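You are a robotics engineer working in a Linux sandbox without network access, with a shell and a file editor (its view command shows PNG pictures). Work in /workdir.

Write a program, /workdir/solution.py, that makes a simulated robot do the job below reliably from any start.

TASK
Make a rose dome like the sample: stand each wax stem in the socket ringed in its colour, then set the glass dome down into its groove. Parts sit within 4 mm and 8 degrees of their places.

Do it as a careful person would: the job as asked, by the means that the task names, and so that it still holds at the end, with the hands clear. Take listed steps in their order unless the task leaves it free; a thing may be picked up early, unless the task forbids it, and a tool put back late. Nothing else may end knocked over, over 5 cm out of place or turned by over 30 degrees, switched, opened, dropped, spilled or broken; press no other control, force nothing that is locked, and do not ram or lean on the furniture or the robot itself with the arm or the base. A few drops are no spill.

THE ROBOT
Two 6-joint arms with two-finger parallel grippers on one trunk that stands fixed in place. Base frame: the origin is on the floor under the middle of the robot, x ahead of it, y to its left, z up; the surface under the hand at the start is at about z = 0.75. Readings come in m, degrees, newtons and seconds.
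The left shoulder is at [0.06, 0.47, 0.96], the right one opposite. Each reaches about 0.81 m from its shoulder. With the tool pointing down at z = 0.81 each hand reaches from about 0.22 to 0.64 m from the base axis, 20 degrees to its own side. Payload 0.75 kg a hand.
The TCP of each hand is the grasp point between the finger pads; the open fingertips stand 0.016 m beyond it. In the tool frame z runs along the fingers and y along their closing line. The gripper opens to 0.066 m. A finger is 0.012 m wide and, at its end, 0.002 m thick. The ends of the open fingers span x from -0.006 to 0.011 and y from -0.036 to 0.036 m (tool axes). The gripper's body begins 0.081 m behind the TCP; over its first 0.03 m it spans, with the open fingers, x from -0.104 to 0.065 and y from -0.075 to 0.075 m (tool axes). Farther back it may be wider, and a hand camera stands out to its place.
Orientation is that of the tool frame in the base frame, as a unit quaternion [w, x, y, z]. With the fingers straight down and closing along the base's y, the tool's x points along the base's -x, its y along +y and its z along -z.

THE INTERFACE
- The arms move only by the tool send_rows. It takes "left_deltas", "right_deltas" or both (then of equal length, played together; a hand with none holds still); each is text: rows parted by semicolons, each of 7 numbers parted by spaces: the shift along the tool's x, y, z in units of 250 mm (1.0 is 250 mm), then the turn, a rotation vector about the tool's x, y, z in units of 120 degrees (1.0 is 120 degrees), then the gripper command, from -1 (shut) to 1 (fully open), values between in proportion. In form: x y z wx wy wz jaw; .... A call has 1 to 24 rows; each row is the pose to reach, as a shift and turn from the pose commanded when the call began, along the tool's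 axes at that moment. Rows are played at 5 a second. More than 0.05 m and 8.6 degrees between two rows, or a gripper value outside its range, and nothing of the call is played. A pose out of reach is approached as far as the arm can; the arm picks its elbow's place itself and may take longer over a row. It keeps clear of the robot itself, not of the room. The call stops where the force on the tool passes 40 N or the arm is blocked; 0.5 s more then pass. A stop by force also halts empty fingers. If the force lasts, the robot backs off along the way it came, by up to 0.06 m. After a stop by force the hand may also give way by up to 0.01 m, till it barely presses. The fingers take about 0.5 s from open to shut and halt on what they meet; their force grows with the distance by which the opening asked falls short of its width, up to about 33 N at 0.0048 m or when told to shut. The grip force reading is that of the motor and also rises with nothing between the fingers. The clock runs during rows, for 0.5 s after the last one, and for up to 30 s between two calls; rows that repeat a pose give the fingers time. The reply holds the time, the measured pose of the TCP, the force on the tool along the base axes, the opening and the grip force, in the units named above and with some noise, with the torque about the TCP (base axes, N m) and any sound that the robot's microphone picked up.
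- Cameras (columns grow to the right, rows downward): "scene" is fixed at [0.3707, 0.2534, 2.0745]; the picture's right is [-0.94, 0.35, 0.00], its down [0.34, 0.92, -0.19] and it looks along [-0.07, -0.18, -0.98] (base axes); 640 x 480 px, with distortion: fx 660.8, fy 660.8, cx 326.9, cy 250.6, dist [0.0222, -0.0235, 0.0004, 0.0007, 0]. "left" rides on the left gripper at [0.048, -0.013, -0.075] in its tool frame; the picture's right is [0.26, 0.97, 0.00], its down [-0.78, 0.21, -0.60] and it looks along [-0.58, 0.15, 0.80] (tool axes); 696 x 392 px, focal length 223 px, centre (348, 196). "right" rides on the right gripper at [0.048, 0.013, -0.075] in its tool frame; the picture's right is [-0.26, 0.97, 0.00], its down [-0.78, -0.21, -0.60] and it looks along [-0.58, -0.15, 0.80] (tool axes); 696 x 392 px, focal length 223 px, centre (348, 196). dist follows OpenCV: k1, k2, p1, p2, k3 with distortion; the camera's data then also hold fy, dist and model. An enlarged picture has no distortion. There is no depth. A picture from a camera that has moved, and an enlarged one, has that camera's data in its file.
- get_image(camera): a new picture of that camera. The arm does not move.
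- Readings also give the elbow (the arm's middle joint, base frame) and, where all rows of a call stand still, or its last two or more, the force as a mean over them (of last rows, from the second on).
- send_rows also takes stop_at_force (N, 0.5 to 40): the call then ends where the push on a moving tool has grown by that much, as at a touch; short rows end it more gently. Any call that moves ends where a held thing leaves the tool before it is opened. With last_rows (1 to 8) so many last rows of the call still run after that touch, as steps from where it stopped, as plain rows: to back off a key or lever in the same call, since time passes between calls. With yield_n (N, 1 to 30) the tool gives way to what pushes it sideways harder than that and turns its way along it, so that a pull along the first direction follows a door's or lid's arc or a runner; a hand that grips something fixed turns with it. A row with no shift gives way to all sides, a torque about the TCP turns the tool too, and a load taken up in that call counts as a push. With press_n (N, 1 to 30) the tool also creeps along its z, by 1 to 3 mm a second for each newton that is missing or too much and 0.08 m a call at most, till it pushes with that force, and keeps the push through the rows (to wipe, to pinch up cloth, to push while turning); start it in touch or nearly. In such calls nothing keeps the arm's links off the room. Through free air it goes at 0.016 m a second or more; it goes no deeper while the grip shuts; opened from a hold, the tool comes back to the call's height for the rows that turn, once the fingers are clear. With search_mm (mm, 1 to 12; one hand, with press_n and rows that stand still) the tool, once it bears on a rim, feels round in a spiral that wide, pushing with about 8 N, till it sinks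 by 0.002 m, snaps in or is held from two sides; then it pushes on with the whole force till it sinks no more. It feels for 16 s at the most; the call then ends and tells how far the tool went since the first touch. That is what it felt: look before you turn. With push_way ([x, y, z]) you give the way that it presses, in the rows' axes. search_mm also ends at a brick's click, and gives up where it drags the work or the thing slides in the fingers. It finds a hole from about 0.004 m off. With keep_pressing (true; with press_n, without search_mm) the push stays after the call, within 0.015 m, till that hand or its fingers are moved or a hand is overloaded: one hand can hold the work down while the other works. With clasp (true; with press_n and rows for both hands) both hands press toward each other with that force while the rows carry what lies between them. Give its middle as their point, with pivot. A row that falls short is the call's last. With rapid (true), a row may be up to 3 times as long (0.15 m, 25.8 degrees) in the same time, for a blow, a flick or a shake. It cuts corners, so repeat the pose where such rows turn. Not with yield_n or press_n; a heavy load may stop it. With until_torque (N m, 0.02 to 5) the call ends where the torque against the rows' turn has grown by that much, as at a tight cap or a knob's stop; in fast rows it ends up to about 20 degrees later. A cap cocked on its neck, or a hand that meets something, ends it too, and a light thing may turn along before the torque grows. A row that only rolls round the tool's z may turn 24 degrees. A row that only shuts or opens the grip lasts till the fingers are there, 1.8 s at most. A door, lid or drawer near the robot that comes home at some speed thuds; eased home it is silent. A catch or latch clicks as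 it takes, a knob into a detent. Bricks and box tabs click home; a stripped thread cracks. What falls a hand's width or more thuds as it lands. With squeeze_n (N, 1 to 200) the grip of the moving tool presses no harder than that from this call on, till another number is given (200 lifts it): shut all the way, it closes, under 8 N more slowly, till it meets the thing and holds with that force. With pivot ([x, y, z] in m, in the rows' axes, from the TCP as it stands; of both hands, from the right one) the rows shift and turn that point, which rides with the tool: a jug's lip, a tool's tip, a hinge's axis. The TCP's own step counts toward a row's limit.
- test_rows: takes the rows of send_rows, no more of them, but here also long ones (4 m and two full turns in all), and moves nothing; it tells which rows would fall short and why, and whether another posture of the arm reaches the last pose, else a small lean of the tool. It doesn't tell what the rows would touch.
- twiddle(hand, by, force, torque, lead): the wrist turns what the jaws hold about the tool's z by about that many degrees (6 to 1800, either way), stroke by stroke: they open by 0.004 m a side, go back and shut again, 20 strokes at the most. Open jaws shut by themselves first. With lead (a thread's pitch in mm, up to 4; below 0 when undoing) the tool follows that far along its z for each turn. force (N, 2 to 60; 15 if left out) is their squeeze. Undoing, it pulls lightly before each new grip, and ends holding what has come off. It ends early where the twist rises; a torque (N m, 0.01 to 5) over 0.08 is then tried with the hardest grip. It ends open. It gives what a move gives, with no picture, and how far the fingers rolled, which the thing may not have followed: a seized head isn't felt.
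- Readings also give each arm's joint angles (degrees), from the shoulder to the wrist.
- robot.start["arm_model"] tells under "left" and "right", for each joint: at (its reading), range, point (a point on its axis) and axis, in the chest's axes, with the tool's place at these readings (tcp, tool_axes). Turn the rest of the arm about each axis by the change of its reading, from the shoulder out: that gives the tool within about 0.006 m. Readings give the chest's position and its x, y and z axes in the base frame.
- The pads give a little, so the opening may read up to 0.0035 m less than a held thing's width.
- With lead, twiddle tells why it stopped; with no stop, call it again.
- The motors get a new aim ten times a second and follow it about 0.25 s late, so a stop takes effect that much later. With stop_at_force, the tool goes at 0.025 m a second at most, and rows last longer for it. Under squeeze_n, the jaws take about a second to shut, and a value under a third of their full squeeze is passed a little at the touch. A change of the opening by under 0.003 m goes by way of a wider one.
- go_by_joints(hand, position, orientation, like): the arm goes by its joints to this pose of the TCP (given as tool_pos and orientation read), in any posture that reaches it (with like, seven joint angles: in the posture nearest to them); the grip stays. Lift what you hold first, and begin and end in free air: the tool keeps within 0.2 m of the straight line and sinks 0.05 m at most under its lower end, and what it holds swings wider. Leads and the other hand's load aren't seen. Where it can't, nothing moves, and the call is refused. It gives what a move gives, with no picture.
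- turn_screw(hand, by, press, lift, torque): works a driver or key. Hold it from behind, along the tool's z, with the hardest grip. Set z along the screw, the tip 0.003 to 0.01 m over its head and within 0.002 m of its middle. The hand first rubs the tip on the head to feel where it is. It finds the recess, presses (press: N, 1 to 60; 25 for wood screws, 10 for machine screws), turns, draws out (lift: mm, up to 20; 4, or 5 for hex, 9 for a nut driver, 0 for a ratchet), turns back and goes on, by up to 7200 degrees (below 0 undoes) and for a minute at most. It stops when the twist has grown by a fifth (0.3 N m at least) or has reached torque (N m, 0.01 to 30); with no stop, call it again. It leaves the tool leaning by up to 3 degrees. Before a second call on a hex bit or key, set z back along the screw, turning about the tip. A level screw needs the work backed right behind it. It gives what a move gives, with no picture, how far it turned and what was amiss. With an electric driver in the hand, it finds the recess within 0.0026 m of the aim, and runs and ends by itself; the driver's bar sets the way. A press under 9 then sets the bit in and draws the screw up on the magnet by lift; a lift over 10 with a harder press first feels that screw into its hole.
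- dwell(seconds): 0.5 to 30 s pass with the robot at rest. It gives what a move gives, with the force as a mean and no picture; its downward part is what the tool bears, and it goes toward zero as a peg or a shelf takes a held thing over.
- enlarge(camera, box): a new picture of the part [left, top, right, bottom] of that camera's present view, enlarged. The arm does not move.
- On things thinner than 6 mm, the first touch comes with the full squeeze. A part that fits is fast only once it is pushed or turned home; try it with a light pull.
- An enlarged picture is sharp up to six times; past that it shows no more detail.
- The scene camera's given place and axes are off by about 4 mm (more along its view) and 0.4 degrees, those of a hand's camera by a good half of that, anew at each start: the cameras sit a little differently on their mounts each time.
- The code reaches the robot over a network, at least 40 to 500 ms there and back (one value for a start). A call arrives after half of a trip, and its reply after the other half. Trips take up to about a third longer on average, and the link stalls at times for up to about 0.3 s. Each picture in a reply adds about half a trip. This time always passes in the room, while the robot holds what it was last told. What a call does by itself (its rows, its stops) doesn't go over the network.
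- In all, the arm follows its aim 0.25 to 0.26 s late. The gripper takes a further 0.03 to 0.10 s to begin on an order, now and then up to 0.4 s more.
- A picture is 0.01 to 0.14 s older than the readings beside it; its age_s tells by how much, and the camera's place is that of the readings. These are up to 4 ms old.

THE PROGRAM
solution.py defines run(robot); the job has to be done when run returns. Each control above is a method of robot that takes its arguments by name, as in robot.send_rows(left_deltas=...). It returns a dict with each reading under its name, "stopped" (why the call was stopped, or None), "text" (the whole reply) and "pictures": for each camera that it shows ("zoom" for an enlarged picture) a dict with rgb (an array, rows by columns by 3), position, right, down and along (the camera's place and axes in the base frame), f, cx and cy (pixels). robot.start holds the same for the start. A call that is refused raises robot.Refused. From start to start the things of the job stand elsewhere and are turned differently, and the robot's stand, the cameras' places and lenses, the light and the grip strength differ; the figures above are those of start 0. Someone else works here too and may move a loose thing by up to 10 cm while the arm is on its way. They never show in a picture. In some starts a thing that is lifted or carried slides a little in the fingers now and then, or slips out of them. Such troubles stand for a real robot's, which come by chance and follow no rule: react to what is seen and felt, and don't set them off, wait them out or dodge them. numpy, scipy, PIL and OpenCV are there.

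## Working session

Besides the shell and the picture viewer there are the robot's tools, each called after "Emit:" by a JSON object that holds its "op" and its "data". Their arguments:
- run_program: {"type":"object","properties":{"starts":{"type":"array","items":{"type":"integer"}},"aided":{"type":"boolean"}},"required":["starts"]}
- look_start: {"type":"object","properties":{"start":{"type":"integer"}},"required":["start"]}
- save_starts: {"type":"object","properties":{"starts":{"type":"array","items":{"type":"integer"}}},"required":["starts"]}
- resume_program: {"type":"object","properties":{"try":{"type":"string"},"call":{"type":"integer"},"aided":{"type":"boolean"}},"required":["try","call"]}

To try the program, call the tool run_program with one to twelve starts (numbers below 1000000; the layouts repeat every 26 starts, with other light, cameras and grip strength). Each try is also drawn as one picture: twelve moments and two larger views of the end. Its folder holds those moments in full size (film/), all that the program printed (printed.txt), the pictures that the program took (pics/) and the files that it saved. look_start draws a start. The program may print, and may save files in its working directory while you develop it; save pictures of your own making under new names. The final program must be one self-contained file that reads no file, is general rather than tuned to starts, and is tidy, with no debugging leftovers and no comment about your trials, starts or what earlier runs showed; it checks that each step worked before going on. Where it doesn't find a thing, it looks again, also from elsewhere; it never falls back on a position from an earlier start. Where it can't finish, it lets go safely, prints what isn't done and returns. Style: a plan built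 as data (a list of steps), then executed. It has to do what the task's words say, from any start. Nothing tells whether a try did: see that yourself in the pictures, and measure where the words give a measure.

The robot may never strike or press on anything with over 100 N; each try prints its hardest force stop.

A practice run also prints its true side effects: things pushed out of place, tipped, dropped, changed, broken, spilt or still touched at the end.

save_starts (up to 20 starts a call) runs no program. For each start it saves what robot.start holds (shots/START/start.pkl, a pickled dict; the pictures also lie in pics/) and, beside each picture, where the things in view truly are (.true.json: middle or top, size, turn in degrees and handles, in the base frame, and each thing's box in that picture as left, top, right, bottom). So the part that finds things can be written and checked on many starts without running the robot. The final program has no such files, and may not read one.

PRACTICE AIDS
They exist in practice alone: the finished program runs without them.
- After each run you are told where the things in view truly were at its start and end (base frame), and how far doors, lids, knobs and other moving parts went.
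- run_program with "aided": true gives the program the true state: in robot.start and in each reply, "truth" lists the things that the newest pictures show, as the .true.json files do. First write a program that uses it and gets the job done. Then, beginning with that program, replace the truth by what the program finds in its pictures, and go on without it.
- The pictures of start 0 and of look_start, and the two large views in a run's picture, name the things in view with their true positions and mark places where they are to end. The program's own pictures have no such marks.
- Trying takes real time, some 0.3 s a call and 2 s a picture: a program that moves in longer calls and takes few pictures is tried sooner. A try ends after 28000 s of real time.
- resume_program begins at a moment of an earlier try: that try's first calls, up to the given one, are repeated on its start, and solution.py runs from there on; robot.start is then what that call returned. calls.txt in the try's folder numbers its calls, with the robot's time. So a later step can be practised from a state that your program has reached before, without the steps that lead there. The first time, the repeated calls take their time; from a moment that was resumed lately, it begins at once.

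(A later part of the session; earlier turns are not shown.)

Emit:
{"op": "run_program", "data": {"starts": [49,34,42,46,39,28,29,30,33,35,37,50], "aided": true}}

```text
start 49: the program ran to its end; ended at 1371 s after 770 calls; force stops 0; side effects: none; picture: runs/021_start49/film.png
truly, at the start (base frame, m): yellow wax rose stem middle [0.52, 0.179, 0.773], turned 113.0 degrees; pink wax rose stem middle [0.581, 0.111, 0.759], turned -48.0 degrees; red wax rose stem middle [0.545, 0.321, 0.759], turned 131.0 degrees; green leaf sprig middle [0.344, 0.057, 0.756], turned 13.0 degrees; green leaf sprig middle [0.341, 0.156, 0.758], turned 30.0 degrees; green leaf sprig middle [0.638, 0.031, 0.756], turned -132.0 degrees; glass dome middle [0.543, -0.217, 0.833], turned -125.0 degrees; drying block middle [0.459, 0.143, 0.762], turned -90.0 degrees; finished sample middle [0.489, -0.365, 0.838], turned -90.0 degrees; walnut plinth middle [0.495, -0.02, 0.764], turned -90.0 degrees; warming plate middle [0.788, 0.263, 0.804], turned -88.0 degrees; warming plate plug middle [0.774, -0.558, 0.807], turned -90.0 degrees
truly, at the end (base frame, m): yellow wax rose stem middle [0.484, -0.003, 0.795], turned -144.0 degrees; pink wax rose stem middle [0.487, -0.037, 0.806], turned 57.0 degrees; red wax rose stem middle [0.516, -0.02, 0.817], turned 120.0 degrees; green leaf sprig middle [0.508, -0.044, 0.791], turned -95.0 degrees; green leaf sprig middle [0.508, 0.003, 0.791], turned -85.0 degrees; green leaf sprig middle [0.47, -0.019, 0.791], turned 13.0 degrees; glass dome middle [0.495, -0.019, 0.843], turned -124.0 degrees
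truly, parts that move: fan rotor turns from 0 (shut) to 360 (open) degrees: 0 at the start, 0 to 0 on the way, 0 at the end; fan button slides from 0 (shut) to 2 (open) mm: -0 at the start, -0 to -0 on the way, -0 at the end; dial turns from 0 (shut) to 355 (open) degrees: 0 at the start, 0 to 0 on the way, 0 at the end; wick case lid turns from 0 (shut) to 125 (open) degrees: -0 at the start, -0 to -0 on the way, -0 at the end; top drawer unit drawer slides from 0 (shut) to 535 (open) mm: 0 at the start, 0 to 0 on the way, 0 at the end; hot plate knob turns from 0 (shut) to 240 (open) degrees: 0 at the start, 0 to 0 on the way, 0 at the end; sprung tweezer leaf turns from 0 (shut) to 6 (open) degrees: -0 at the start, -0 to -0 on the way, -0 at the end
Setback while trying to stand the yellow rose in its socket: the yellow stem has shifted in the fingers.
The rose dome is finished.
real 2132 s, cpu 346 s

start 34: the program ran to its end; ended at 1383 s after 807 calls; force stops 0; side effects: none; picture: runs/021_start34/film.png
truly, at the start (base frame, m): yellow wax rose stem middle [0.594, 0.206, 0.759], turned -125.0 degrees; pink wax rose stem middle [0.401, 0.069, 0.759], turned 4.0 degrees; red wax rose stem middle [0.34, 0.266, 0.754], turned 89.0 degrees; green leaf sprig middle [0.465, 0.4, 0.756], turned -128.0 degrees; green leaf sprig middle [0.608, -0.033, 0.756], turned -154.0 degrees; green leaf sprig middle [0.373, -0.053, 0.756], turned 173.0 degrees; glass dome middle [0.533, -0.17, 0.833], turned 166.0 degrees; drying block middle [0.46, 0.225, 0.762], turned -90.0 degrees; walnut plinth middle [0.495, 0.03, 0.764], turned -90.0 degrees; warming plate middle [0.788, 0.313, 0.804], turned -88.0 degrees
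truly, at the end (base frame, m): yellow wax rose stem middle [0.487, 0.048, 0.795], turned 8.0 degrees; pink wax rose stem middle [0.486, 0.012, 0.806], turned 39.0 degrees; red wax rose stem middle [0.518, 0.029, 0.817], turned 77.0 degrees; green leaf sprig middle [0.51, 0.05, 0.791], turned -89.0 degrees; green leaf sprig middle [0.51, 0.008, 0.791], turned 79.0 degrees; green leaf sprig middle [0.47, 0.032, 0.791], turned 53.0 degrees; glass dome middle [0.496, 0.029, 0.843], turned 166.0 degrees
truly, parts that move: fan rotor turns from 0 (shut) to 360 (open) degrees: 0 at the start, 0 to 0 on the way, 0 at the end; dial turns from 0 (shut) to 355 (open) degrees: 0 at the start, 0 to 0 on the way, 0 at the end; fan button slides from 0 (shut) to 2 (open) mm: -0 at the start, -0 to -0 on the way, -0 at the end; hot plate knob turns from 0 (shut) to 240 (open) degrees: 0 at the start, 0 to 0 on the way, 0 at the end; top drawer unit drawer slides from 0 (shut) to 535 (open) mm: 0 at the start, 0 to 0 on the way, 0 at the end; wick case lid turns from 0 (shut) to 125 (open) degrees: -0 at the start, -0 to -0 on the way, -0 at the end; sprung tweezer leaf turns from 0 (shut) to 6 (open) degrees: -0 at the start, -0 to -0 on the way, -0 at the end
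Setback while trying to stand the yellow rose in its socket: it does not show in its socket from here.
The rose dome is finished.
real 2080 s, cpu 321 s

start 42: the program ran to its end; ended at 1156 s after 737 calls; force stops 0; side effects: none; picture: runs/021_start42/film.png
truly, at the start (base frame, m): yellow wax rose stem middle [0.272, 0.0, 0.759], turned 161.0 degrees; pink wax rose stem middle [0.265, 0.225, 0.759], turned 18.0 degrees; red wax rose stem middle [0.42, -0.194, 0.759], turned 6.0 degrees; green leaf sprig middle [0.54, 0.189, 0.756], turned 144.0 degrees; green leaf sprig middle [0.553, 0.052, 0.756], turned 166.0 degrees; green leaf sprig middle [0.487, 0.307, 0.756], turned -7.0 degrees; glass dome middle [0.329, -0.207, 0.833], turned 98.0 degrees; walnut plinth middle [0.395, -0.02, 0.764], turned -90.0 degrees; drying block middle [0.36, 0.175, 0.762], turned -90.0 degrees; finished sample middle [0.389, -0.365, 0.838], turned -90.0 degrees; warming plate cord middle [0.599, -0.24, 0.757]; fan button middle [0.704, 0.041, 0.779], slid to -0.0 (shut 0.0, open 0.002); warming plate middle [0.688, 0.263, 0.804], turned -88.0 degrees
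truly, at the end (base frame, m): yellow wax rose stem middle [0.386, -0.004, 0.795], turned 5.0 degrees; pink wax rose stem middle [0.387, -0.038, 0.806], turned 57.0 degrees; red wax rose stem middle [0.417, -0.02, 0.817], turned 109.0 degrees; green leaf sprig middle [0.407, 0.003, 0.791], turned 161.0 degrees; green leaf sprig middle [0.411, -0.045, 0.791], turned -21.0 degrees; green leaf sprig middle [0.368, -0.023, 0.791], turned -104.0 degrees; glass dome middle [0.395, -0.021, 0.843], turned 99.0 degrees; finished sample middle [0.389, -0.365, 0.838], turned -90.0 degrees
truly, parts that move: fan button slides from 0 (shut) to 2 (open) mm: -0 at the start, -0 to -0 on the way, -0 at the end; fan rotor turns from 0 (shut) to 360 (open) degrees: 0 at the start, 0 to 0 on the way, 0 at the end; dial turns from 0 (shut) to 355 (open) degrees: 0 at the start, 0 to 0 on the way, 0 at the end; wick case lid turns from 0 (shut) to 125 (open) degrees: -0 at the start, -0 to -0 on the way, -0 at the end
The rose dome is finished.
real 1920 s, cpu 302 s

start 46: the program ran to its end; ended at 1235 s after 709 calls; force stops 0; side effects: none; picture: runs/021_start46/film.png
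truly, at the start (base frame, m): yellow wax rose stem middle [0.569, -0.024, 0.759], turned -52.0 degrees; pink wax rose stem middle [0.299, 0.074, 0.757], turned 58.0 degrees; red wax rose stem middle [0.329, 0.239, 0.759], turned -19.0 degrees; green leaf sprig middle [0.335, -0.05, 0.756], turned 3.0 degrees; green leaf sprig middle [0.356, 0.373, 0.756], turned -60.0 degrees; green leaf sprig middle [0.557, 0.146, 0.756], turned 82.0 degrees; glass dome middle [0.444, -0.189, 0.833], turned -63.0 degrees; walnut plinth middle [0.445, -0.02, 0.764], turned -90.0 degrees; drying block middle [0.41, 0.175, 0.762], turned -90.0 degrees; finished sample middle [0.439, -0.365, 0.838], turned -90.0 degrees; warming plate cord middle [0.649, -0.24, 0.757]
truly, at the end (base frame, m): yellow wax rose stem middle [0.435, -0.002, 0.795], turned -55.0 degrees; pink wax rose stem middle [0.435, -0.036, 0.806], turned 39.0 degrees; red wax rose stem middle [0.463, -0.021, 0.817], turned -121.0 degrees; green leaf sprig middle [0.459, 0.002, 0.791], turned -58.0 degrees; green leaf sprig middle [0.458, -0.045, 0.791], turned -77.0 degrees; green leaf sprig middle [0.419, -0.02, 0.791], turned -26.0 degrees; glass dome middle [0.445, -0.019, 0.843], turned -63.0 degrees; finished sample middle [0.439, -0.365, 0.838], turned -90.0 degrees
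truly, parts that move: fan button slides from 0 (shut) to 2 (open) mm: -0 at the start, -0 to -0 on the way, -0 at the end; fan rotor turns from 0 (shut) to 360 (open) degrees: 0 at the start, 0 to 0 on the way, 0 at the end; dial turns from 0 (shut) to 355 (open) degrees: 0 at the start, 0 to 0 on the way, 0 at the end; wick case lid turns from 0 (shut) to 125 (open) degrees: -0 at the start, -0 to -0 on the way, -0 at the end; sprung tweezer leaf turns from 0 (shut) to 6 (open) degrees: -0 at the start, -0 to -0 on the way, -0 at the end
The rose dome is finished.
real 1977 s, cpu 323 s

start 39: the program ran to its end; ended at 1484 s after 789 calls; force stops 0; side effects: none; picture: runs/021_start39/film.png
truly, at the start (base frame, m): yellow wax rose stem middle [0.26, -0.071, 0.759], turned 101.0 degrees; pink wax rose stem middle [0.497, 0.298, 0.759], turned 166.0 degrees; red wax rose stem middle [0.434, -0.125, 0.759], turned -93.0 degrees; green leaf sprig middle [0.266, 0.11, 0.756], turned 1.0 degrees; green leaf sprig middle [0.283, 0.034, 0.756], turned -100.0 degrees; green leaf sprig middle [0.483, 0.074, 0.756], turned -1.0 degrees; glass dome middle [0.508, -0.234, 0.833], turned 175.0 degrees; drying block middle [0.36, 0.175, 0.762], turned -90.0 degrees; walnut plinth middle [0.395, -0.02, 0.764], turned -90.0 degrees; finished sample middle [0.389, -0.365, 0.838], turned -90.0 degrees; warming plate cord middle [0.599, -0.24, 0.757]; warming plate middle [0.688, 0.263, 0.804], turned -88.0 degrees
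truly, at the end (base frame, m): yellow wax rose stem middle [0.26, -0.071, 0.759], turned 101.0 degrees; pink wax rose stem middle [0.386, -0.034, 0.806], turned 48.0 degrees; red wax rose stem middle [0.446, -0.085, 0.759], turned 87.0 degrees; green leaf sprig middle [0.407, -0.042, 0.791], turned -112.0 degrees; green leaf sprig middle [0.367, -0.015, 0.791], turned 123.0 degrees; green leaf sprig middle [0.408, 0.005, 0.791], turned -75.0 degrees; glass dome middle [0.44, -0.193, 0.833], turned 172.0 degrees; finished sample middle [0.389, -0.365, 0.838], turned -90.0 degrees
truly, parts that move: fan button slides from 0 (shut) to 2 (open) mm: -0 at the start, -0 to -0 on the way, -0 at the end; fan rotor turns from 0 (shut) to 360 (open) degrees: 0 at the start, 0 to 0 on the way, 0 at the end; dial turns from 0 (shut) to 355 (open) degrees: 0 at the start, 0 to 0 on the way, 0 at the end; wick case lid turns from 0 (shut) to 125 (open) degrees: -0 at the start, -0 to -0 on the way, -0 at the end; hot plate knob turns from 0 (shut) to 240 (open) degrees: 0 at the start, 0 to 0 on the way, 0 at the end; top drawer unit drawer slides from 0 (shut) to 535 (open) mm: 0 at the start, 0 to 0 on the way, 0 at the end; sprung tweezer leaf turns from 0 (shut) to 6 (open) degrees: -0 at the start, -0 to -0 on the way, -0 at the end
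Setback while trying to stand the front sprig in its socket: it does not show in its socket from here.
Setback while trying to stand the red rose in its socket: the fingers did not close on the red stem as they should.
Setback while trying to stand the red rose in its socket: neither hand can get at the red stem.
Setback while trying to stand the red rose in its socket: neither hand can get at the red stem.
Setback while trying to stand the red rose in its socket: neither hand can get at the red stem.
Setback while trying to stand the red rose in its socket: neither hand can get at the red stem.
Setback while trying to stand the red rose in its socket: neither hand can get at the red stem.
Not done: stand the red rose in its socket; stand the yellow rose in its socket; check that all stems stand; set the dome down into its groove.
real 2327 s, cpu 562 s

start 28: the program ran to its end; ended at 1373 s after 780 calls; force stops 0; side effects: none; picture: runs/021_start28/film.png
truly, at the start (base frame, m): yellow wax rose stem middle [0.428, 0.423, 0.759], turned 109.0 degrees; pink wax rose stem middle [0.546, 0.33, 0.759], turned 17.0 degrees; red wax rose stem middle [0.591, 0.386, 0.759], turned -110.0 degrees; green leaf sprig middle [0.607, 0.183, 0.756], turned -172.0 degrees; green leaf sprig middle [0.341, 0.248, 0.756], turned 5.0 degrees; green leaf sprig middle [0.601, 0.254, 0.756], turned 96.0 degrees; glass dome middle [0.465, -0.086, 0.833], turned -143.0 degrees; walnut plinth middle [0.495, 0.08, 0.764], turned -90.0 degrees; drying block middle [0.46, 0.275, 0.762], turned -90.0 degrees; finished sample middle [0.489, -0.265, 0.838], turned -90.0 degrees; warming plate cord middle [0.699, -0.14, 0.757]
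truly, at the end (base frame, m): yellow wax rose stem middle [0.486, 0.097, 0.795], turned 16.0 degrees; pink wax rose stem middle [0.485, 0.062, 0.806], turned -67.0 degrees; red wax rose stem middle [0.517, 0.081, 0.817], turned 88.0 degrees; green leaf sprig middle [0.469, 0.079, 0.791], turned -71.0 degrees; green leaf sprig middle [0.508, 0.055, 0.791], turned -111.0 degrees; green leaf sprig middle [0.51, 0.104, 0.791], turned 31.0 degrees; glass dome middle [0.496, 0.08, 0.843], turned -141.0 degrees
truly, parts that move: fan button slides from 0 (shut) to 2 (open) mm: -0 at the start, -0 to -0 on the way, -0 at the end; fan rotor turns from 0 (shut) to 360 (open) degrees: 0 at the start, 0 to 0 on the way, 0 at the end; top drawer unit drawer slides from 0 (shut) to 535 (open) mm: 0 at the start, 0 to 0 on the way, 0 at the end; dial turns from 0 (shut) to 355 (open) degrees: 0 at the start, 0 to 0 on the way, 0 at the end; sprung tweezer leaf turns from 0 (shut) to 6 (open) degrees: -0 at the start, -0 to -0 on the way, -0 at the end
Setback while trying to stand the front sprig in its socket: the left arm cannot reach a pose.
Setback while trying to stand the front sprig in its socket: the left arm cannot reach a pose.
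The rose dome is finished.
real 1780 s, cpu 222 s

start 29: the program ran to its end; ended at 1307 s after 838 calls; force stops 0; side effects: none; picture: runs/021_start29/film.png
truly, at the start (base frame, m): yellow wax rose stem middle [0.292, 0.279, 0.773], turned -89.0 degrees; pink wax rose stem middle [0.256, -0.1, 0.759], turned -168.0 degrees; red wax rose stem middle [0.532, 0.109, 0.759], turned -12.0 degrees; green leaf sprig middle [0.269, 0.032, 0.756], turned 77.0 degrees; green leaf sprig middle [0.469, 0.094, 0.756], turned 145.0 degrees; green leaf sprig middle [0.284, -0.02, 0.756], turned -82.0 degrees; glass dome middle [0.343, -0.219, 0.833], turned -85.0 degrees; walnut plinth middle [0.395, -0.02, 0.764], turned -90.0 degrees; drying block middle [0.328, 0.193, 0.762], turned -81.0 degrees; finished sample middle [0.389, -0.365, 0.838], turned -90.0 degrees; warming plate cord middle [0.599, -0.24, 0.757]; warming plate middle [0.688, 0.263, 0.804], turned -88.0 degrees
truly, at the end (base frame, m): yellow wax rose stem middle [0.386, -0.003, 0.795], turned -45.0 degrees; pink wax rose stem middle [0.385, -0.039, 0.806], turned 1.0 degrees; red wax rose stem middle [0.417, -0.02, 0.817], turned 104.0 degrees; green leaf sprig middle [0.406, 0.003, 0.791], turned -168.0 degrees; green leaf sprig middle [0.41, -0.045, 0.791], turned -39.0 degrees; green leaf sprig middle [0.37, -0.02, 0.791], turned 15.0 degrees; glass dome middle [0.395, -0.021, 0.843], turned -84.0 degrees; finished sample middle [0.389, -0.365, 0.838], turned -90.0 degrees
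truly, parts that move: fan button slides from 0 (shut) to 2 (open) mm: -0 at the start, -0 to -0 on the way, -0 at the end; fan rotor turns from 0 (shut) to 360 (open) degrees: 0 at the start, 0 to 0 on the way, 0 at the end; dial turns from 0 (shut) to 355 (open) degrees: 0 at the start, 0 to 0 on the way, 0 at the end; hot plate knob turns from 0 (shut) to 240 (open) degrees: 0 at the start, 0 to 0 on the way, 0 at the end; top drawer unit drawer slides from 0 (shut) to 535 (open) mm: 0 at the start, 0 to 0 on the way, 0 at the end; sprung tweezer leaf turns from 0 (shut) to 6 (open) degrees: -0 at the start, -0 to -0 on the way, -0 at the end
Setback while trying to stand the yellow rose in its socket: the yellow stem has shifted in the fingers.
Setback while trying to stand the red rose in its socket: it does not show in its socket from here.
The rose dome is finished.
real 2170 s, cpu 381 s

start 30: the program ran to its end; ended at 1108 s after 707 calls; force stops 0; side effects: none; picture: runs/021_start30/film.png
truly, at the start (base frame, m): yellow wax rose stem middle [0.388, 0.029, 0.759], turned -78.0 degrees; pink wax rose stem middle [0.636, 0.132, 0.759], turned -24.0 degrees; red wax rose stem middle [0.589, -0.098, 0.759], turned 39.0 degrees; green leaf sprig middle [0.491, 0.112, 0.756], turned 105.0 degrees; green leaf sprig middle [0.605, 0.273, 0.756], turned -124.0 degrees; green leaf sprig middle [0.455, 0.374, 0.756], turned -11.0 degrees; glass dome middle [0.433, -0.171, 0.833], turned -41.0 degrees; finished sample middle [0.489, -0.315, 0.838], turned -90.0 degrees; walnut plinth middle [0.495, 0.03, 0.764], turned -90.0 degrees
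truly, at the end (base frame, m): yellow wax rose stem middle [0.486, 0.047, 0.795], turned 16.0 degrees; pink wax rose stem middle [0.486, 0.013, 0.806], turned 20.0 degrees; red wax rose stem middle [0.517, 0.032, 0.817], turned 48.0 degrees; green leaf sprig middle [0.509, 0.052, 0.791], turned -80.0 degrees; green leaf sprig middle [0.467, 0.029, 0.791], turned -103.0 degrees; green leaf sprig middle [0.508, 0.005, 0.791], turned -104.0 degrees; glass dome middle [0.495, 0.031, 0.843], turned -41.0 degrees
truly, parts that move: fan button slides from 0 (shut) to 2 (open) mm: -0 at the start, -0 to -0 on the way, -0 at the end; fan rotor turns from 0 (shut) to 360 (open) degrees: 0 at the start, 0 to 0 on the way, 0 at the end; sprung tweezer leaf turns from 0 (shut) to 6 (open) degrees: -0 at the start, -0 to -0 on the way, -0 at the end; hot plate knob turns from 0 (shut) to 240 (open) degrees: 0 at the start, 0 to 0 on the way, 0 at the end; dial turns from 0 (shut) to 355 (open) degrees: 0 at the start, 0 to 0 on the way, 0 at the end; top drawer unit drawer slides from 0 (shut) to 535 (open) mm: 0 at the start, 0 to 0 on the way, 0 at the end; wick case lid turns from 0 (shut) to 125 (open) degrees: -0 at the start, -0 to -0 on the way, -0 at the end
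The rose dome is finished.
real 1812 s, cpu 263 s

start 33: the program ran to its end; ended at 1326 s after 704 calls; force stops 0; side effects: none; picture: runs/021_start33/film.png
truly, at the start (base frame, m): yellow wax rose stem middle [0.421, 0.24, 0.773], turned -101.0 degrees; pink wax rose stem middle [0.26, 0.207, 0.759], turned 162.0 degrees; red wax rose stem middle [0.272, -0.11, 0.759], turned 178.0 degrees; green leaf sprig middle [0.384, 0.07, 0.756], turned 132.0 degrees; green leaf sprig middle [0.519, 0.051, 0.756], turned 104.0 degrees; green leaf sprig middle [0.292, 0.014, 0.756], turned -5.0 degrees; glass dome middle [0.37, -0.195, 0.833], turned -34.0 degrees; drying block middle [0.36, 0.175, 0.762], turned -90.0 degrees; walnut plinth middle [0.395, -0.02, 0.764], turned -90.0 degrees; finished sample middle [0.389, -0.365, 0.838], turned -90.0 degrees; warming plate cord middle [0.599, -0.24, 0.757]; warming plate middle [0.688, 0.263, 0.804], turned -88.0 degrees
truly, at the end (base frame, m): yellow wax rose stem middle [0.387, -0.004, 0.795], turned 11.0 degrees; pink wax rose stem middle [0.387, -0.038, 0.806], turned 43.0 degrees; red wax rose stem middle [0.417, -0.019, 0.817], turned -152.0 degrees; green leaf sprig middle [0.408, 0.002, 0.791], turned -151.0 degrees; green leaf sprig middle [0.371, -0.019, 0.791], turned 13.0 degrees; green leaf sprig middle [0.41, -0.045, 0.791], turned -60.0 degrees; glass dome middle [0.397, -0.02, 0.843], turned -33.0 degrees; finished sample middle [0.389, -0.365, 0.838], turned -90.0 degrees
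truly, parts that move: fan button slides from 0 (shut) to 2 (open) mm: -0 at the start, -0 to -0 on the way, -0 at the end; fan rotor turns from 0 (shut) to 360 (open) degrees: 0 at the start, 0 to 0 on the way, 0 at the end; sprung tweezer leaf turns from 0 (shut) to 6 (open) degrees: -0 at the start, -0 to -0 on the way, -0 at the end; dial turns from 0 (shut) to 355 (open) degrees: 0 at the start, 0 to 0 on the way, 0 at the end; wick case lid turns from 0 (shut) to 125 (open) degrees: -0 at the start, -0 to -0 on the way, -0 at the end; top drawer unit drawer slides from 0 (shut) to 535 (open) mm: 0 at the start, 0 to 0 on the way, 0 at the end; hot plate knob turns from 0 (shut) to 240 (open) degrees: 0 at the start, 0 to 0 on the way, 0 at the end
The rose dome is finished.
real 1946 s, cpu 286 s

start 35: the program ran to its end; ended at 1074 s after 722 calls; force stops 0; side effects: none; picture: runs/021_start35/film.png
truly, at the start (base frame, m): yellow wax rose stem middle [0.358, 0.263, 0.759], turned -174.0 degrees; pink wax rose stem middle [0.38, 0.178, 0.759], turned -19.0 degrees; red wax rose stem middle [0.356, 0.093, 0.757], turned 57.0 degrees; green leaf sprig middle [0.657, 0.254, 0.756], turned -161.0 degrees; green leaf sprig middle [0.568, 0.341, 0.756], turned -100.0 degrees; green leaf sprig middle [0.569, 0.135, 0.756], turned 53.0 degrees; glass dome middle [0.521, -0.199, 0.833], turned 129.0 degrees; walnut plinth middle [0.495, -0.02, 0.764], turned -90.0 degrees; drying block middle [0.46, 0.175, 0.762], turned -90.0 degrees; finished sample middle [0.489, -0.365, 0.838], turned -90.0 degrees
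truly, at the end (base frame, m): yellow wax rose stem middle [0.484, -0.003, 0.795], turned 9.0 degrees; pink wax rose stem middle [0.484, -0.036, 0.806], turned 45.0 degrees; red wax rose stem middle [0.514, -0.018, 0.817], turned 72.0 degrees; green leaf sprig middle [0.509, 0.005, 0.791], turned 77.0 degrees; green leaf sprig middle [0.467, -0.022, 0.791], turned -99.0 degrees; green leaf sprig middle [0.51, -0.042, 0.791], turned 18.0 degrees; glass dome middle [0.494, -0.02, 0.843], turned 130.0 degrees
truly, parts that move: fan button slides from 0 (shut) to 2 (open) mm: -0 at the start, -0 to -0 on the way, -0 at the end; fan rotor turns from 0 (shut) to 360 (open) degrees: 0 at the start, 0 to 0 on the way, 0 at the end; dial turns from 0 (shut) to 355 (open) degrees: 0 at the start, 0 to 0 on the way, 0 at the end; top drawer unit drawer slides from 0 (shut) to 535 (open) mm: 0 at the start, 0 to 0 on the way, 0 at the end; sprung tweezer leaf turns from 0 (shut) to 6 (open) degrees: -0 at the start, -0 to -0 on the way, -0 at the end; wick case lid turns from 0 (shut) to 125 (open) degrees: -0 at the start, -0 to -0 on the way, -0 at the end
Setback while trying to stand the yellow rose in its socket: it does not show in its socket from here.
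The rose dome is finished.
real 1664 s, cpu 238 s

start 37: the program ran to its end; ended at 1117 s after 742 calls; force stops 0; side effects: none; picture: runs/021_start37/film.png
truly, at the start (base frame, m): yellow wax rose stem middle [0.416, 0.276, 0.759], turned -123.0 degrees; pink wax rose stem middle [0.431, 0.282, 0.759], turned -20.0 degrees; red wax rose stem middle [0.503, 0.421, 0.759], turned -39.0 degrees; green leaf sprig middle [0.646, 0.162, 0.756], turned 134.0 degrees; green leaf sprig middle [0.47, -0.079, 0.756], turned -30.0 degrees; green leaf sprig middle [0.424, -0.011, 0.756], turned 49.0 degrees; glass dome middle [0.626, -0.136, 0.833], turned 100.0 degrees; drying block middle [0.51, 0.225, 0.762], turned -90.0 degrees; walnut plinth middle [0.545, 0.03, 0.764], turned -90.0 degrees; finished sample middle [0.539, -0.315, 0.838], turned -90.0 degrees
truly, at the end (base frame, m): yellow wax rose stem middle [0.535, 0.047, 0.795], turned -1.0 degrees; pink wax rose stem middle [0.534, 0.013, 0.806], turned 44.0 degrees; red wax rose stem middle [0.566, 0.031, 0.817], turned 90.0 degrees; green leaf sprig middle [0.557, 0.005, 0.791], turned -93.0 degrees; green leaf sprig middle [0.519, 0.029, 0.791], turned -41.0 degrees; green leaf sprig middle [0.558, 0.052, 0.791], turned -90.0 degrees; glass dome middle [0.544, 0.03, 0.843], turned 120.0 degrees
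truly, parts that move: fan rotor turns from 0 (shut) to 360 (open) degrees: 0 at the start, 0 to 0 on the way, 0 at the end; fan button slides from 0 (shut) to 2 (open) mm: -0 at the start, -0 to -0 on the way, -0 at the end; dial turns from 0 (shut) to 355 (open) degrees: 0 at the start, 0 to 0 on the way, 0 at the end; top drawer unit drawer slides from 0 (shut) to 535 (open) mm: 0 at the start, 0 to 0 on the way, 0 at the end; sprung tweezer leaf turns from 0 (shut) to 6 (open) degrees: -0 at the start, -0 to -0 on the way, -0 at the end; wick case lid turns from 0 (shut) to 125 (open) degrees: -0 at the start, -0 to -0 on the way, -0 at the end
Setback while trying to stand the front sprig in its socket: the green stem has shifted in the fingers.
The rose dome is finished.
real 1830 s, cpu 271 s

start 50: the program ran to its end; ended at 1273 s after 755 calls; force stops 0; side effects: none; picture: runs/021_start50/film.png
truly, at the start (base frame, m): yellow wax rose stem middle [0.583, 0.39, 0.759], turned -179.0 degrees; pink wax rose stem middle [0.392, 0.351, 0.759], turned 82.0 degrees; red wax rose stem middle [0.411, -0.146, 0.759], turned 7.0 degrees; green leaf sprig middle [0.371, -0.032, 0.756], turned 31.0 degrees; green leaf sprig middle [0.633, 0.141, 0.756], turned -179.0 degrees; green leaf sprig middle [0.388, 0.086, 0.756], turned -151.0 degrees; glass dome middle [0.537, -0.139, 0.833], turned -45.0 degrees; drying block middle [0.46, 0.225, 0.762], turned -90.0 degrees; walnut plinth middle [0.495, 0.03, 0.764], turned -90.0 degrees; finished sample middle [0.489, -0.315, 0.838], turned -90.0 degrees
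truly, at the end (base frame, m): yellow wax rose stem middle [0.485, 0.045, 0.795], turned 35.0 degrees; pink wax rose stem middle [0.486, 0.013, 0.806], turned 52.0 degrees; red wax rose stem middle [0.514, 0.031, 0.817], turned -41.0 degrees; green leaf sprig middle [0.509, 0.004, 0.791], turned -48.0 degrees; green leaf sprig middle [0.467, 0.027, 0.791], turned -97.0 degrees; green leaf sprig middle [0.51, 0.051, 0.791], turned -2.0 degrees; glass dome middle [0.495, 0.029, 0.843], turned -26.0 degrees
truly, parts that move: fan button slides from 0 (shut) to 2 (open) mm: -0 at the start, -0 to -0 on the way, -0 at the end; fan rotor turns from 0 (shut) to 360 (open) degrees: 0 at the start, 0 to 0 on the way, 0 at the end; dial turns from 0 (shut) to 355 (open) degrees: 0 at the start, 0 to 0 on the way, 0 at the end; top drawer unit drawer slides from 0 (shut) to 535 (open) mm: 0 at the start, 0 to 0 on the way, 0 at the end; middle drawer unit drawer slides from 0 (shut) to 535 (open) mm: 0 at the start, 0 to 0 on the way, 0 at the end; sprung tweezer leaf turns from 0 (shut) to 6 (open) degrees: -0 at the start, -0 to -0 on the way, -0 at the end; hot plate knob turns from 0 (shut) to 240 (open) degrees: 0 at the start, 0 to 0 on the way, 0 at the end
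The rose dome is finished.
real 1914 s, cpu 275 s
```

```bash
cd /workdir; ls; wc -l src/*.py; ls -d */ | head -50; ls runs 2>/dev/null | tail -30
```

```text
dev
pics
runs
shots
solution.py
src
start0
   123 src/10_geometry.py
   307 src/20_arm.py
   239 src/30_view.py
   305 src/40_parts.py
   114 src/50_survey.py
   339 src/60_rig.py
   375 src/70_grips.py
   371 src/80_stems.py
    76 src/90_plan.py
  2249 total
dev/
pics/
runs/
shots/
src/
start0/
019_start35
019_start37
019_start42
019_start43
019_start47
019_start50
020_start26
020_start31
020_start34
020_start36
020_start39
020_start41
020_start42
020_start45
020_start46
020_start47
020_start49
020_start51
021_start28
021_start29
021_start30
021_start33
021_start34
021_start35
021_start37
021_start39
021_start42
021_start46
021_start49
021_start50
```

```bash
cd /workdir; cat src/10_geometry.py src/20_arm.py
```

```text
"""Builds a rose dome: stands six wax stems in their sockets and sets the glass dome over them.

The arms are first calibrated on the plinth's coloured rings. Every part is then located
in several pictures before it is gripped, located again in the fingers, steered into
its place by sight and checked there. Units are metres and radians.
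"""
import itertools
from contextlib import suppress
from copy import copy
from dataclasses import dataclass, replace
from functools import cache

import cv2
import numpy as np
from scipy.spatial.distance import cdist
from scipy.spatial.transform import Rotation

rad, deg, norm = np.radians, np.degrees, np.linalg.norm

TABLE = 0.75
UP = np.array([0.0, 0.0, 1.0])
LEVEL = np.array([1.0, 1.0, 0.0])


class Setback(Exception):
    """An action did not have the effect it should have had."""


# ---------------------------------------------------------------- geometry

def unit(v):
    return v / np.maximum(norm(v, axis=-1, keepdims=True), 1e-12)


def angle_between(a, b):
    return np.arccos(np.clip(np.sum(unit(a) * unit(b), axis=-1), -1, 1))


def across(vector, ray):
    """The part of a vector that is square to a ray."""
    return vector - unit(ray) * (vector @ unit(ray))


def heading(angle):
    return np.stack([np.cos(angle), np.sin(angle), np.zeros_like(angle)], axis=-1)


def direction(bearing, rise):
    return heading(bearing) * np.cos(rise)[..., None] + UP * np.sin(rise)[..., None]


def rot_y(angle):
    c, s = np.cos(angle), np.sin(angle)
    return np.array([[c, 0, s], [0, 1.0, 0], [-s, 0, c]])


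def rot_z(angle):
    c, s = np.cos(angle), np.sin(angle)
    return np.array([[c, -s, 0], [s, c, 0], [0, 0, 1.0]])


def rot(vector):
    return cv2.Rodrigues(np.array(vector, float))[0]


def rotvec(matrix):
    return Rotation.from_matrix(matrix).as_rotvec()


def swing(a, b):
    """The smallest rotation that takes direction a to direction b."""
    return rot(unit(np.cross(a, b)) * angle_between(a, b))


def axes_from(z, toward_x):
    """Rotations with the given z axes and their x axes as near to `toward_x` as can be."""
    y = unit(np.cross(z, toward_x))
    return np.stack([np.cross(y, z), y, np.broadcast_to(z, y.shape)], axis=-1)


def pose(rotation=np.eye(3), position=(0, 0, 0)):
    """A 4 x 4 transform, or a stack of them."""
    rotation, position = np.asarray(rotation), np.asarray(position)
    out = np.zeros(np.broadcast_shapes(rotation.shape[:-2], position.shape[:-1]) + (4, 4))
    out[..., :3, :3], out[..., :3, 3], out[..., 3, 3] = rotation, position, 1
    return out


def inverse(frame):
    return np.linalg.inv(frame)


def apply(frame, points):
    """Points (n x 3) carried by a transform, or by each of a stack."""
    return points @ np.swapaxes(frame[..., :3, :3], -1, -2) + frame[..., None, :3, 3]


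def shifted(frame, shift):
    return pose(frame[..., :3, :3], frame[..., :3, 3] + shift)


def turned_about(point, rotation):
    return pose(rotation, point - rotation @ point)


def blend(a, b, share):
    """The pose a share of the way from a to b."""
    turn = rot(rotvec(a[:3, :3].T @ b[:3, :3]) * share)
    return pose(a[:3, :3] @ turn, a[:3, 3] + (b[:3, 3] - a[:3, 3]) * share)


def circle(radius, height, count):
    return radius * heading(np.arange(count) * 2 * np.pi / count) + height * UP


def grid(*values):
    """Every combination of the values, one to a row."""
    return np.array(list(itertools.product(*values)), float)


def ramp(x, zero, one):
    return np.clip((x - zero) / (one - zero), 0, 1)


# ---------------------------------------------------------------- arms

UPPER_ARM = np.array([0.05955, 0.0, 0.3])
FOREARM = 0.3
WRIST_TO_TCP = 0.1998
JOINT_LOW = rad([-175, -104, 2, -175, -105, -175])
JOINT_HIGH = rad([175, 70, 165, 175, 126, 175])
FULL_OPENING, FULL_SQUEEZE, LIGHT_SQUEEZE = 0.066, 200, 5
HAND_LENS = (222.8, 348.0, 196.0, (696, 392))

# Expected size of each error that calibration finds: joint zeros, camera shift and
# turn, base shift and turn.
ERROR_SIZE = np.array([rad(2.5)] * 6 + [0.003] * 3 + [rad(0.3)] * 3
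                      + [0.012, 0.012, 0.003] + [rad(0.3), rad(0.3), rad(0.6)])


def finger_section(depth, opening, counts=(2, 2)):
    """Points over the cross-section of the finger at +y, some depth behind its end."""
    return grid(np.linspace(-0.0049 - min(0.4 * depth, 0.03), 0.005 + min(0.29 * depth, 0.021), counts[0]),
                opening / 2 + np.linspace(0.1 * depth - 0.0003, 0.0012 + min(0.47 * depth, 0.0265),
                                          counts[1]), [-depth])


def finger_solids(opening):
    corners = np.vstack([finger_section(depth, opening) for depth in (0, 0.056, 0.072)])
    return [corners, corners * [1, -1, 1]]


def balls(points, radius):
    """Spheres, as rows of x, y, z and radius."""
    return np.concatenate([points, np.broadcast_to(radius, points.shape[:-1])[..., None]], axis=-1)


def carry(frames, spheres):
    """Spheres carried by a transform, or by each of a stack."""
    return balls(apply(frames, spheres[:, :3]), spheres[:, 3])


def hand_balls(opening):
    """Spheres that cover a hand, in its tip frame."""
    def box(*spans):
        return grid(*(np.linspace(low, high, (high - low) // 25 + 2) / 1000 for low, high in spans))

    finger = np.vstack([balls(finger_section(depth, opening, (3 + (depth > 0.02), 2)), 0.07 * depth)
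                        for depth in (0, 0.005, 0.011, 0.018, 0.026, 0.036, 0.047, 0.06, 0.075)])
    body = np.vstack([box((-36, 22), (-71, 71), (-111, -91)), box((-115, -50), (-18, 18), (-149, -112)),
                      box((40, 56), (-21, 21), (-105, -89))])
    wrist = np.outer([-0.13, -0.16, -0.19, -0.215], UP)
    return np.vstack([finger, finger * [1, -1, 1, 1], balls(body, 0.011), balls(wrist, 0.045)])


class Arm:
    """One arm. Its `tip` frame has the tool's axes and lies midway between the fingers' ends.
    `held` is the part in the fingers, in that frame, and `grip` the way it was taken;
    `claimed` lists tip poses still to come."""

    def __init__(self, robot, name):
        self.robot, self.name = robot, name
        self.side = side = 1 if name == "right" else -1
        start = robot.start
        self.shoulder = np.round(np.add(start["chest position"],
                                        start["arm_model"][name]["point"][1]), 3)
        axes = [[-0.2566 * side, 0.9665, 0], [-0.7752, -0.2058 * side, -0.5973],
                [-0.5773, -0.1532 * side, 0.802]]
        self.mount = pose(rot(rotvec(np.transpose(axes))), [0.0477, 0.0127 * side, -0.0747])
        self.tip_mount = pose(position=[0.0039, 0, 0.016])
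        self.errors = np.zeros(len(ERROR_SIZE))
        self.jaw = start[name + "_opening"]
        self.held = self.grip = None
        self.claimed = []
        self.read(start)
        self.command = self.links(self.q)[0]

    # Kinematics

    def links(self, q):
        """The nominal tool pose, and a point on and the direction of each joint's axis."""
        turret = rot_z(self.side * q[0])
        elbow = self.shoulder + turret @ rot_y(q[1]) @ UPPER_ARM
        forearm = turret @ rot_y(q[1] + q[2])
        wrist = elbow + FOREARM * forearm[:, 2]
        rolled = forearm @ rot_z(self.side * q[3])
        tool = rolled @ rot_y(q[4]) @ rot_z(self.side * q[5])
        points = np.array([self.shoulder, self.shoulder, elbow, wrist, wrist, wrist])
        axes = np.array([self.side * UP, turret[:, 1], turret[:, 1], self.side * forearm[:, 2],
                         rolled[:, 1], self.side * tool[:, 2]])
        return pose(tool, wrist + WRIST_TO_TCP * tool[:, 2]), points, axes

    def gravity(self, q):
        """The torque that the weight of the arm and its load puts on each joint."""
        tool, points, axes = self.links(q)
        shoulder, elbow, wrist = points[1:4]
        mass = np.array([0, 0.8, 0.32, 0.41, 0.12, 0.6, self.held.mass if self.held else 0])
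        centre = np.array([shoulder, 0.3 * shoulder + 0.7 * elbow, 0.65 * elbow + 0.35 * wrist,
                           0.16 * elbow + 0.84 * wrist, wrist + 0.045 * tool[:3, 2],
                           tool[:3] @ [-0.012, 0, -0.095, 1], tool[:3, 3]])
        carried = np.triu(np.ones((6, 7))) * mass
        lever = carried @ centre - carried.sum(1)[:, None] * points
        return 9.81 * (lever[:, 0] * axes[:, 1] - lever[:, 1] * axes[:, 0])

    def friction(self, q):
        """Middle and half width of the band, about its command, in which each joint can rest."""
        torque = self.gravity(q)
        sag = torque * [0, 0.158, 0.125, 0.8, 0.3, 0]
        band = np.array([0.09, 0.15, 0.27, 0.08, 0.13, 0.03]) + abs(torque) * [0, 0.083, 0, 0, 0, 0]
        return rad(sag), rad(band)

    def base(self, errors):
        return shifted(turned_about(self.shoulder, rot(errors[15:18])), errors[12:15])

    def tool_at(self, q, errors):
        return self.base(errors) @ self.links(q + errors[:6])[0]

    def camera_mount(self, errors):
        return pose(rot(errors[9:12]) @ self.mount[:3, :3], self.mount[:3, 3] + errors[6:9])

    def tip_at(self, q):
        return self.tool_at(q, self.errors) @ self.tip_mount

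    @property
    def tip(self):
        return self.tip_at(self.q)

    @property
    def carried(self):
        """The held part, in the base frame."""
        return replace(self.held, frame=self.tip @ self.held.frame)

    @property
    def holds_well(self):
        return self.grip.widths[0] < self.opening < self.grip.widths[1]

    @property
    def eye(self):
        """The camera's pose in the tip frame."""
        return inverse(self.tip_mount) @ self.camera_mount(self.errors)

    def postures(self, tips, errors=None):
        """For a stack of tip poses, the joint angles with the wrist bent either way
        (n x 2 x 6); NaN where out of reach."""
        errors = self.errors if errors is None else errors
        tools = inverse(self.base(errors)) @ tips @ inverse(self.tip_mount)
        wrist = tools[:, :3, 3] - WRIST_TO_TCP * tools[:, :3, 2] - self.shoulder
        upper, crank = norm(UPPER_ARM), np.arctan2(UPPER_ARM[0], UPPER_ARM[2])
        span = norm(wrist, axis=1)
        span = np.where((span < upper + FOREARM - 1e-4) & (span > 0.15), span, np.nan)
        bearing = np.arctan2(wrist[:, 1], wrist[:, 0])
        dip = np.arctan2(norm(wrist[:, :2], axis=1), wrist[:, 2])
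        lift = dip - np.arccos((upper**2 + span**2 - FOREARM**2) / (2 * upper * span)) - crank
        pitch = dip + np.arccos((FOREARM**2 + span**2 - upper**2) / (2 * FOREARM * span))
        along = heading(bearing) * np.sin(pitch)[:, None] + UP * np.cos(pitch)[:, None]
        hinge = heading(bearing + np.pi / 2)
        m = np.stack([np.cross(hinge, along), hinge, along], axis=1) @ tools[:, :3, :3]
        q = np.stack([np.stack([self.side * bearing, lift, pitch - lift,
                                self.side * np.arctan2(way * m[:, 1, 2], way * m[:, 0, 2]),
                                way * np.arccos(np.clip(m[:, 2, 2], -1, 1)),
                                self.side * np.arctan2(way * m[:, 2, 1], -way * m[:, 2, 0])], axis=1)
                      for way in (1, -1)], axis=1) - errors[:6]
        inside = np.all((q > JOINT_LOW + rad(3)) & (q < JOINT_HIGH - rad(3)), axis=2)
        return np.where(inside[..., None], q, np.nan)

    def joints_for(self, tip, near, errors=None):
        """The joint readings nearest to `near` that give this tip pose."""
        options = [q for q in self.postures(tip[None], errors)[0] if np.isfinite(q[0])]
        if not options:
            raise Setback(f"the {self.name} arm cannot reach a pose")
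        return min(options, key=lambda q: norm(q - near))

    def body(self, tips, opening=None):
        """For a stack of tip poses, spheres that cover the arm and the hand: as it is, with
        its load, or else empty and opened so far."""
        hand = hand_balls(self.opening if opening is None else opening)
        if self.held and opening is None:
            hand = np.vstack([hand, self.held.balls])
        wrist = tips[:, :3, 3] - (WRIST_TO_TCP + self.tip_mount[2, 3]) * tips[:, :3, 2]
        span = wrist - self.shoulder
        bend = np.sqrt(np.maximum(FOREARM**2 - np.sum(span**2, axis=1, keepdims=True) / 4, 0))
        elbow = self.shoulder + span / 2 + bend * unit(np.cross(np.cross(span, UP), span))
        limbs = np.concatenate([np.linspace(wrist, elbow, 8, axis=1)[:, 1:],
                                np.linspace(elbow, self.shoulder, 6, axis=1)[:, 1:4]], axis=1)
        return np.concatenate([carry(tips, hand), balls(limbs, 0.058)], axis=1)

    def calibrate(self, sightings, plinth):
        """Fits the arm's errors to (joint readings, plinth pose as the camera saw it) pairs, and
        tells by how much each sighting is then missed."""
        def misses(x):
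            errors, rows = x * ERROR_SIZE, []
            for q, seen in sightings:
                expected = inverse(self.tool_at(q, errors) @ self.camera_mount(errors)) @ plinth
                turn = cv2.Rodrigues(expected[:3, :3] @ seen[:3, :3].T)[0].ravel()
                rows += [(expected - seen)[:3, 3] / [0.00025, 0.00025, 0.0004], turn / rad([0.15, 0.15, 0.07])]
            return np.concatenate(rows)

        x, gaps = solve(misses, len(ERROR_SIZE), rounds=10)
        self.errors = x * ERROR_SIZE
        return 0.00025 * norm(gaps.reshape(-1, 6)[:, :3], axis=1)

    # Motion

    def read(self, reply):
        """Takes over the readings, sharpening the joint angles with the finer positions."""
        q = rad(np.delete(reply[self.name + "_joint angles"], 2))
        tool, points, axes = self.links(q)
        at_tool = np.cross(axes, tool[:3, 3] - points).T
        at_elbow = np.cross(axes, points[2] - points).T * [1, 1, 0, 0, 0, 0]
        slopes = np.vstack([at_tool / 1e-4, at_elbow / 2.5e-4, np.eye(6) / rad(0.04)])
        gaps = np.concatenate([(reply[self.name + "_tool_pos"] - tool[:3, 3]) / 1e-4,
                               (reply[self.name + "_elbow"] - points[2]) / 2.5e-4, np.zeros(6)])
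        self.q = q + np.linalg.lstsq(slopes, gaps, rcond=None)[0]
        self.opening = reply[self.name + "_opening"]

    def play(self, commands, jaws=None, **options):
        """Sends commanded tool poses as rows."""
        jaws = [self.jaw] * len(commands) if jaws is None else jaws
        for first in range(0, len(commands), 24):
            origin, rows = inverse(self.command), []
            for self.command, self.jaw in zip(commands[first:first + 24], jaws[first:]):
                step = origin @ self.command
                row = [*step[:3, 3] / 0.25, *rotvec(step[:3, :3]) / rad(120),
                       np.clip(2 * self.jaw / FULL_OPENING - 1, -1, 1)]
                rows.append(" ".join(f"{x:.6f}" for x in row))
            try:
                reply = self.robot.send_rows(**{self.name + "_deltas": "; ".join(rows)}, **options)
            except self.robot.Refused as refusal:
                self.command = inverse(origin)
                raise Setback(f"the {self.name} arm would not move: {refusal}") from None
            self.take_reply(reply)

    def take_reply(self, reply):
        self.read(reply)
        if reply["stopped"]:
            self.command = self.links(self.q - self.friction(self.q)[0])[0]
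            raise Setback(f"the {self.name} arm was {reply['stopped']}")

    def swing_to(self, q):
        """A long move through free air, by the joints, in legs that bow little."""
        start, middle, end = (self.links(stop)[0][:3, 3] for stop in np.linspace(self.q, q, 3))
        if middle[2] > min(start[2], end[2]) - 0.02 and norm(middle - (start + end) / 2) < 0.08:
            sag, band = self.friction(q)
            with suppress(self.robot.Refused):
                return self.go_by_joints(q - sag + band * np.sign(q - self.q))
        if np.max(abs(q - self.q)) < rad(20):
            return self.follow(np.linspace(self.q, q, 7)[1:])
        self.swing_to((self.q + q) / 2)
        return self.swing_to(q)

    def go_by_joints(self, aim):
        command = self.links(aim)[0]
        x, y, z, w = Rotation.from_matrix(command[:3, :3]).as_quat().tolist()
        reply = self.robot.go_by_joints(hand=self.name, position=command[:3, 3].tolist(),
                                        orientation=[w, x, y, z], like=np.insert(deg(aim), 2, 0).tolist())
        self.command = command
        self.take_reply(reply)

    def rest(self):
        self.read(self.robot.dwell(seconds=0.5))

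    def follow(self, path):
        """Runs through joint angles, leading each moving joint by its friction."""
        commands, last, before = [], self.command, self.q
        travel = np.sum(np.abs(np.diff([self.q, *path], axis=0)), axis=0)
        for q in path:
            sag, band = self.friction(q)
            lead = np.sign(q - before) * ramp(travel, rad(0.01), rad(0.03))
            command = self.links(q - sag + lead * band)[0]
            step = inverse(last) @ command
            parts = int(max(norm(step[:3, 3]) / 0.045, norm(rotvec(step[:3, :3])) / rad(8))) + 1
            commands += [blend(last, command, (k + 1) / parts) for k in range(parts)]
            last, before = command, q
        self.play(commands)

    def glide(self, target, speed=0.06):
        """Moves the tip along a straight line, easing in and out."""
        origin = self.tip
        way = max(norm(target[:3, 3] - origin[:3, 3]),
                  0.1 * norm(rotvec(origin[:3, :3].T @ target[:3, :3])))
        count = int(np.ceil(5 * way / speed)) + 2
        path = [self.q]
        for share in np.sin(np.linspace(0, np.pi / 2, count + 1)[1:]) ** 1.5:
            path.append(self.joints_for(blend(origin, target, share), path[-1]))
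            if np.max(abs(path[-1] - path[-2])) > rad(40):
                raise Setback(f"the {self.name} wrist would have to flip")
        self.follow(path[1:])

    def settle(self, target, tolerance, rounds=3):
        """Takes up what friction has left of a move."""
        for _ in range(rounds):
            if norm((self.tip - target)[:3, 3] * [1, 1, 0.6]) < tolerance:
                return
            sag, band = self.friction(self.q)
            aim = self.joints_for(self.command @ self.tip_mount, self.q, 0 * self.errors)
            gap = 0.8 * (self.joints_for(target, self.q) - self.q)
            slack = np.maximum(0.8 * band - np.sign(gap) * (aim + sag - self.q), 0)
            command = self.links(aim + gap + np.sign(gap) * slack * ramp(abs(gap), rad(0.01), rad(0.05)))[0]
            self.play([blend(self.command, command, 0.7), command, command])

    def relax(self):
        """Stops pressing on whatever the hand or its load touches."""
        self.play([self.links(self.q - self.friction(self.q)[0])[0]] * 2)

    def set_jaw(self, width, rows=1, advance=0.0, **options):
        """Moves the fingers to an opening, and the hand by `advance` along them meanwhile."""
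        shares = np.linspace(0, 1, rows + 1)[1:]
        self.play(self.command @ pose(position=np.outer(shares, advance * UP)),
                  self.jaw + shares * (width - self.jaw), **options)
```

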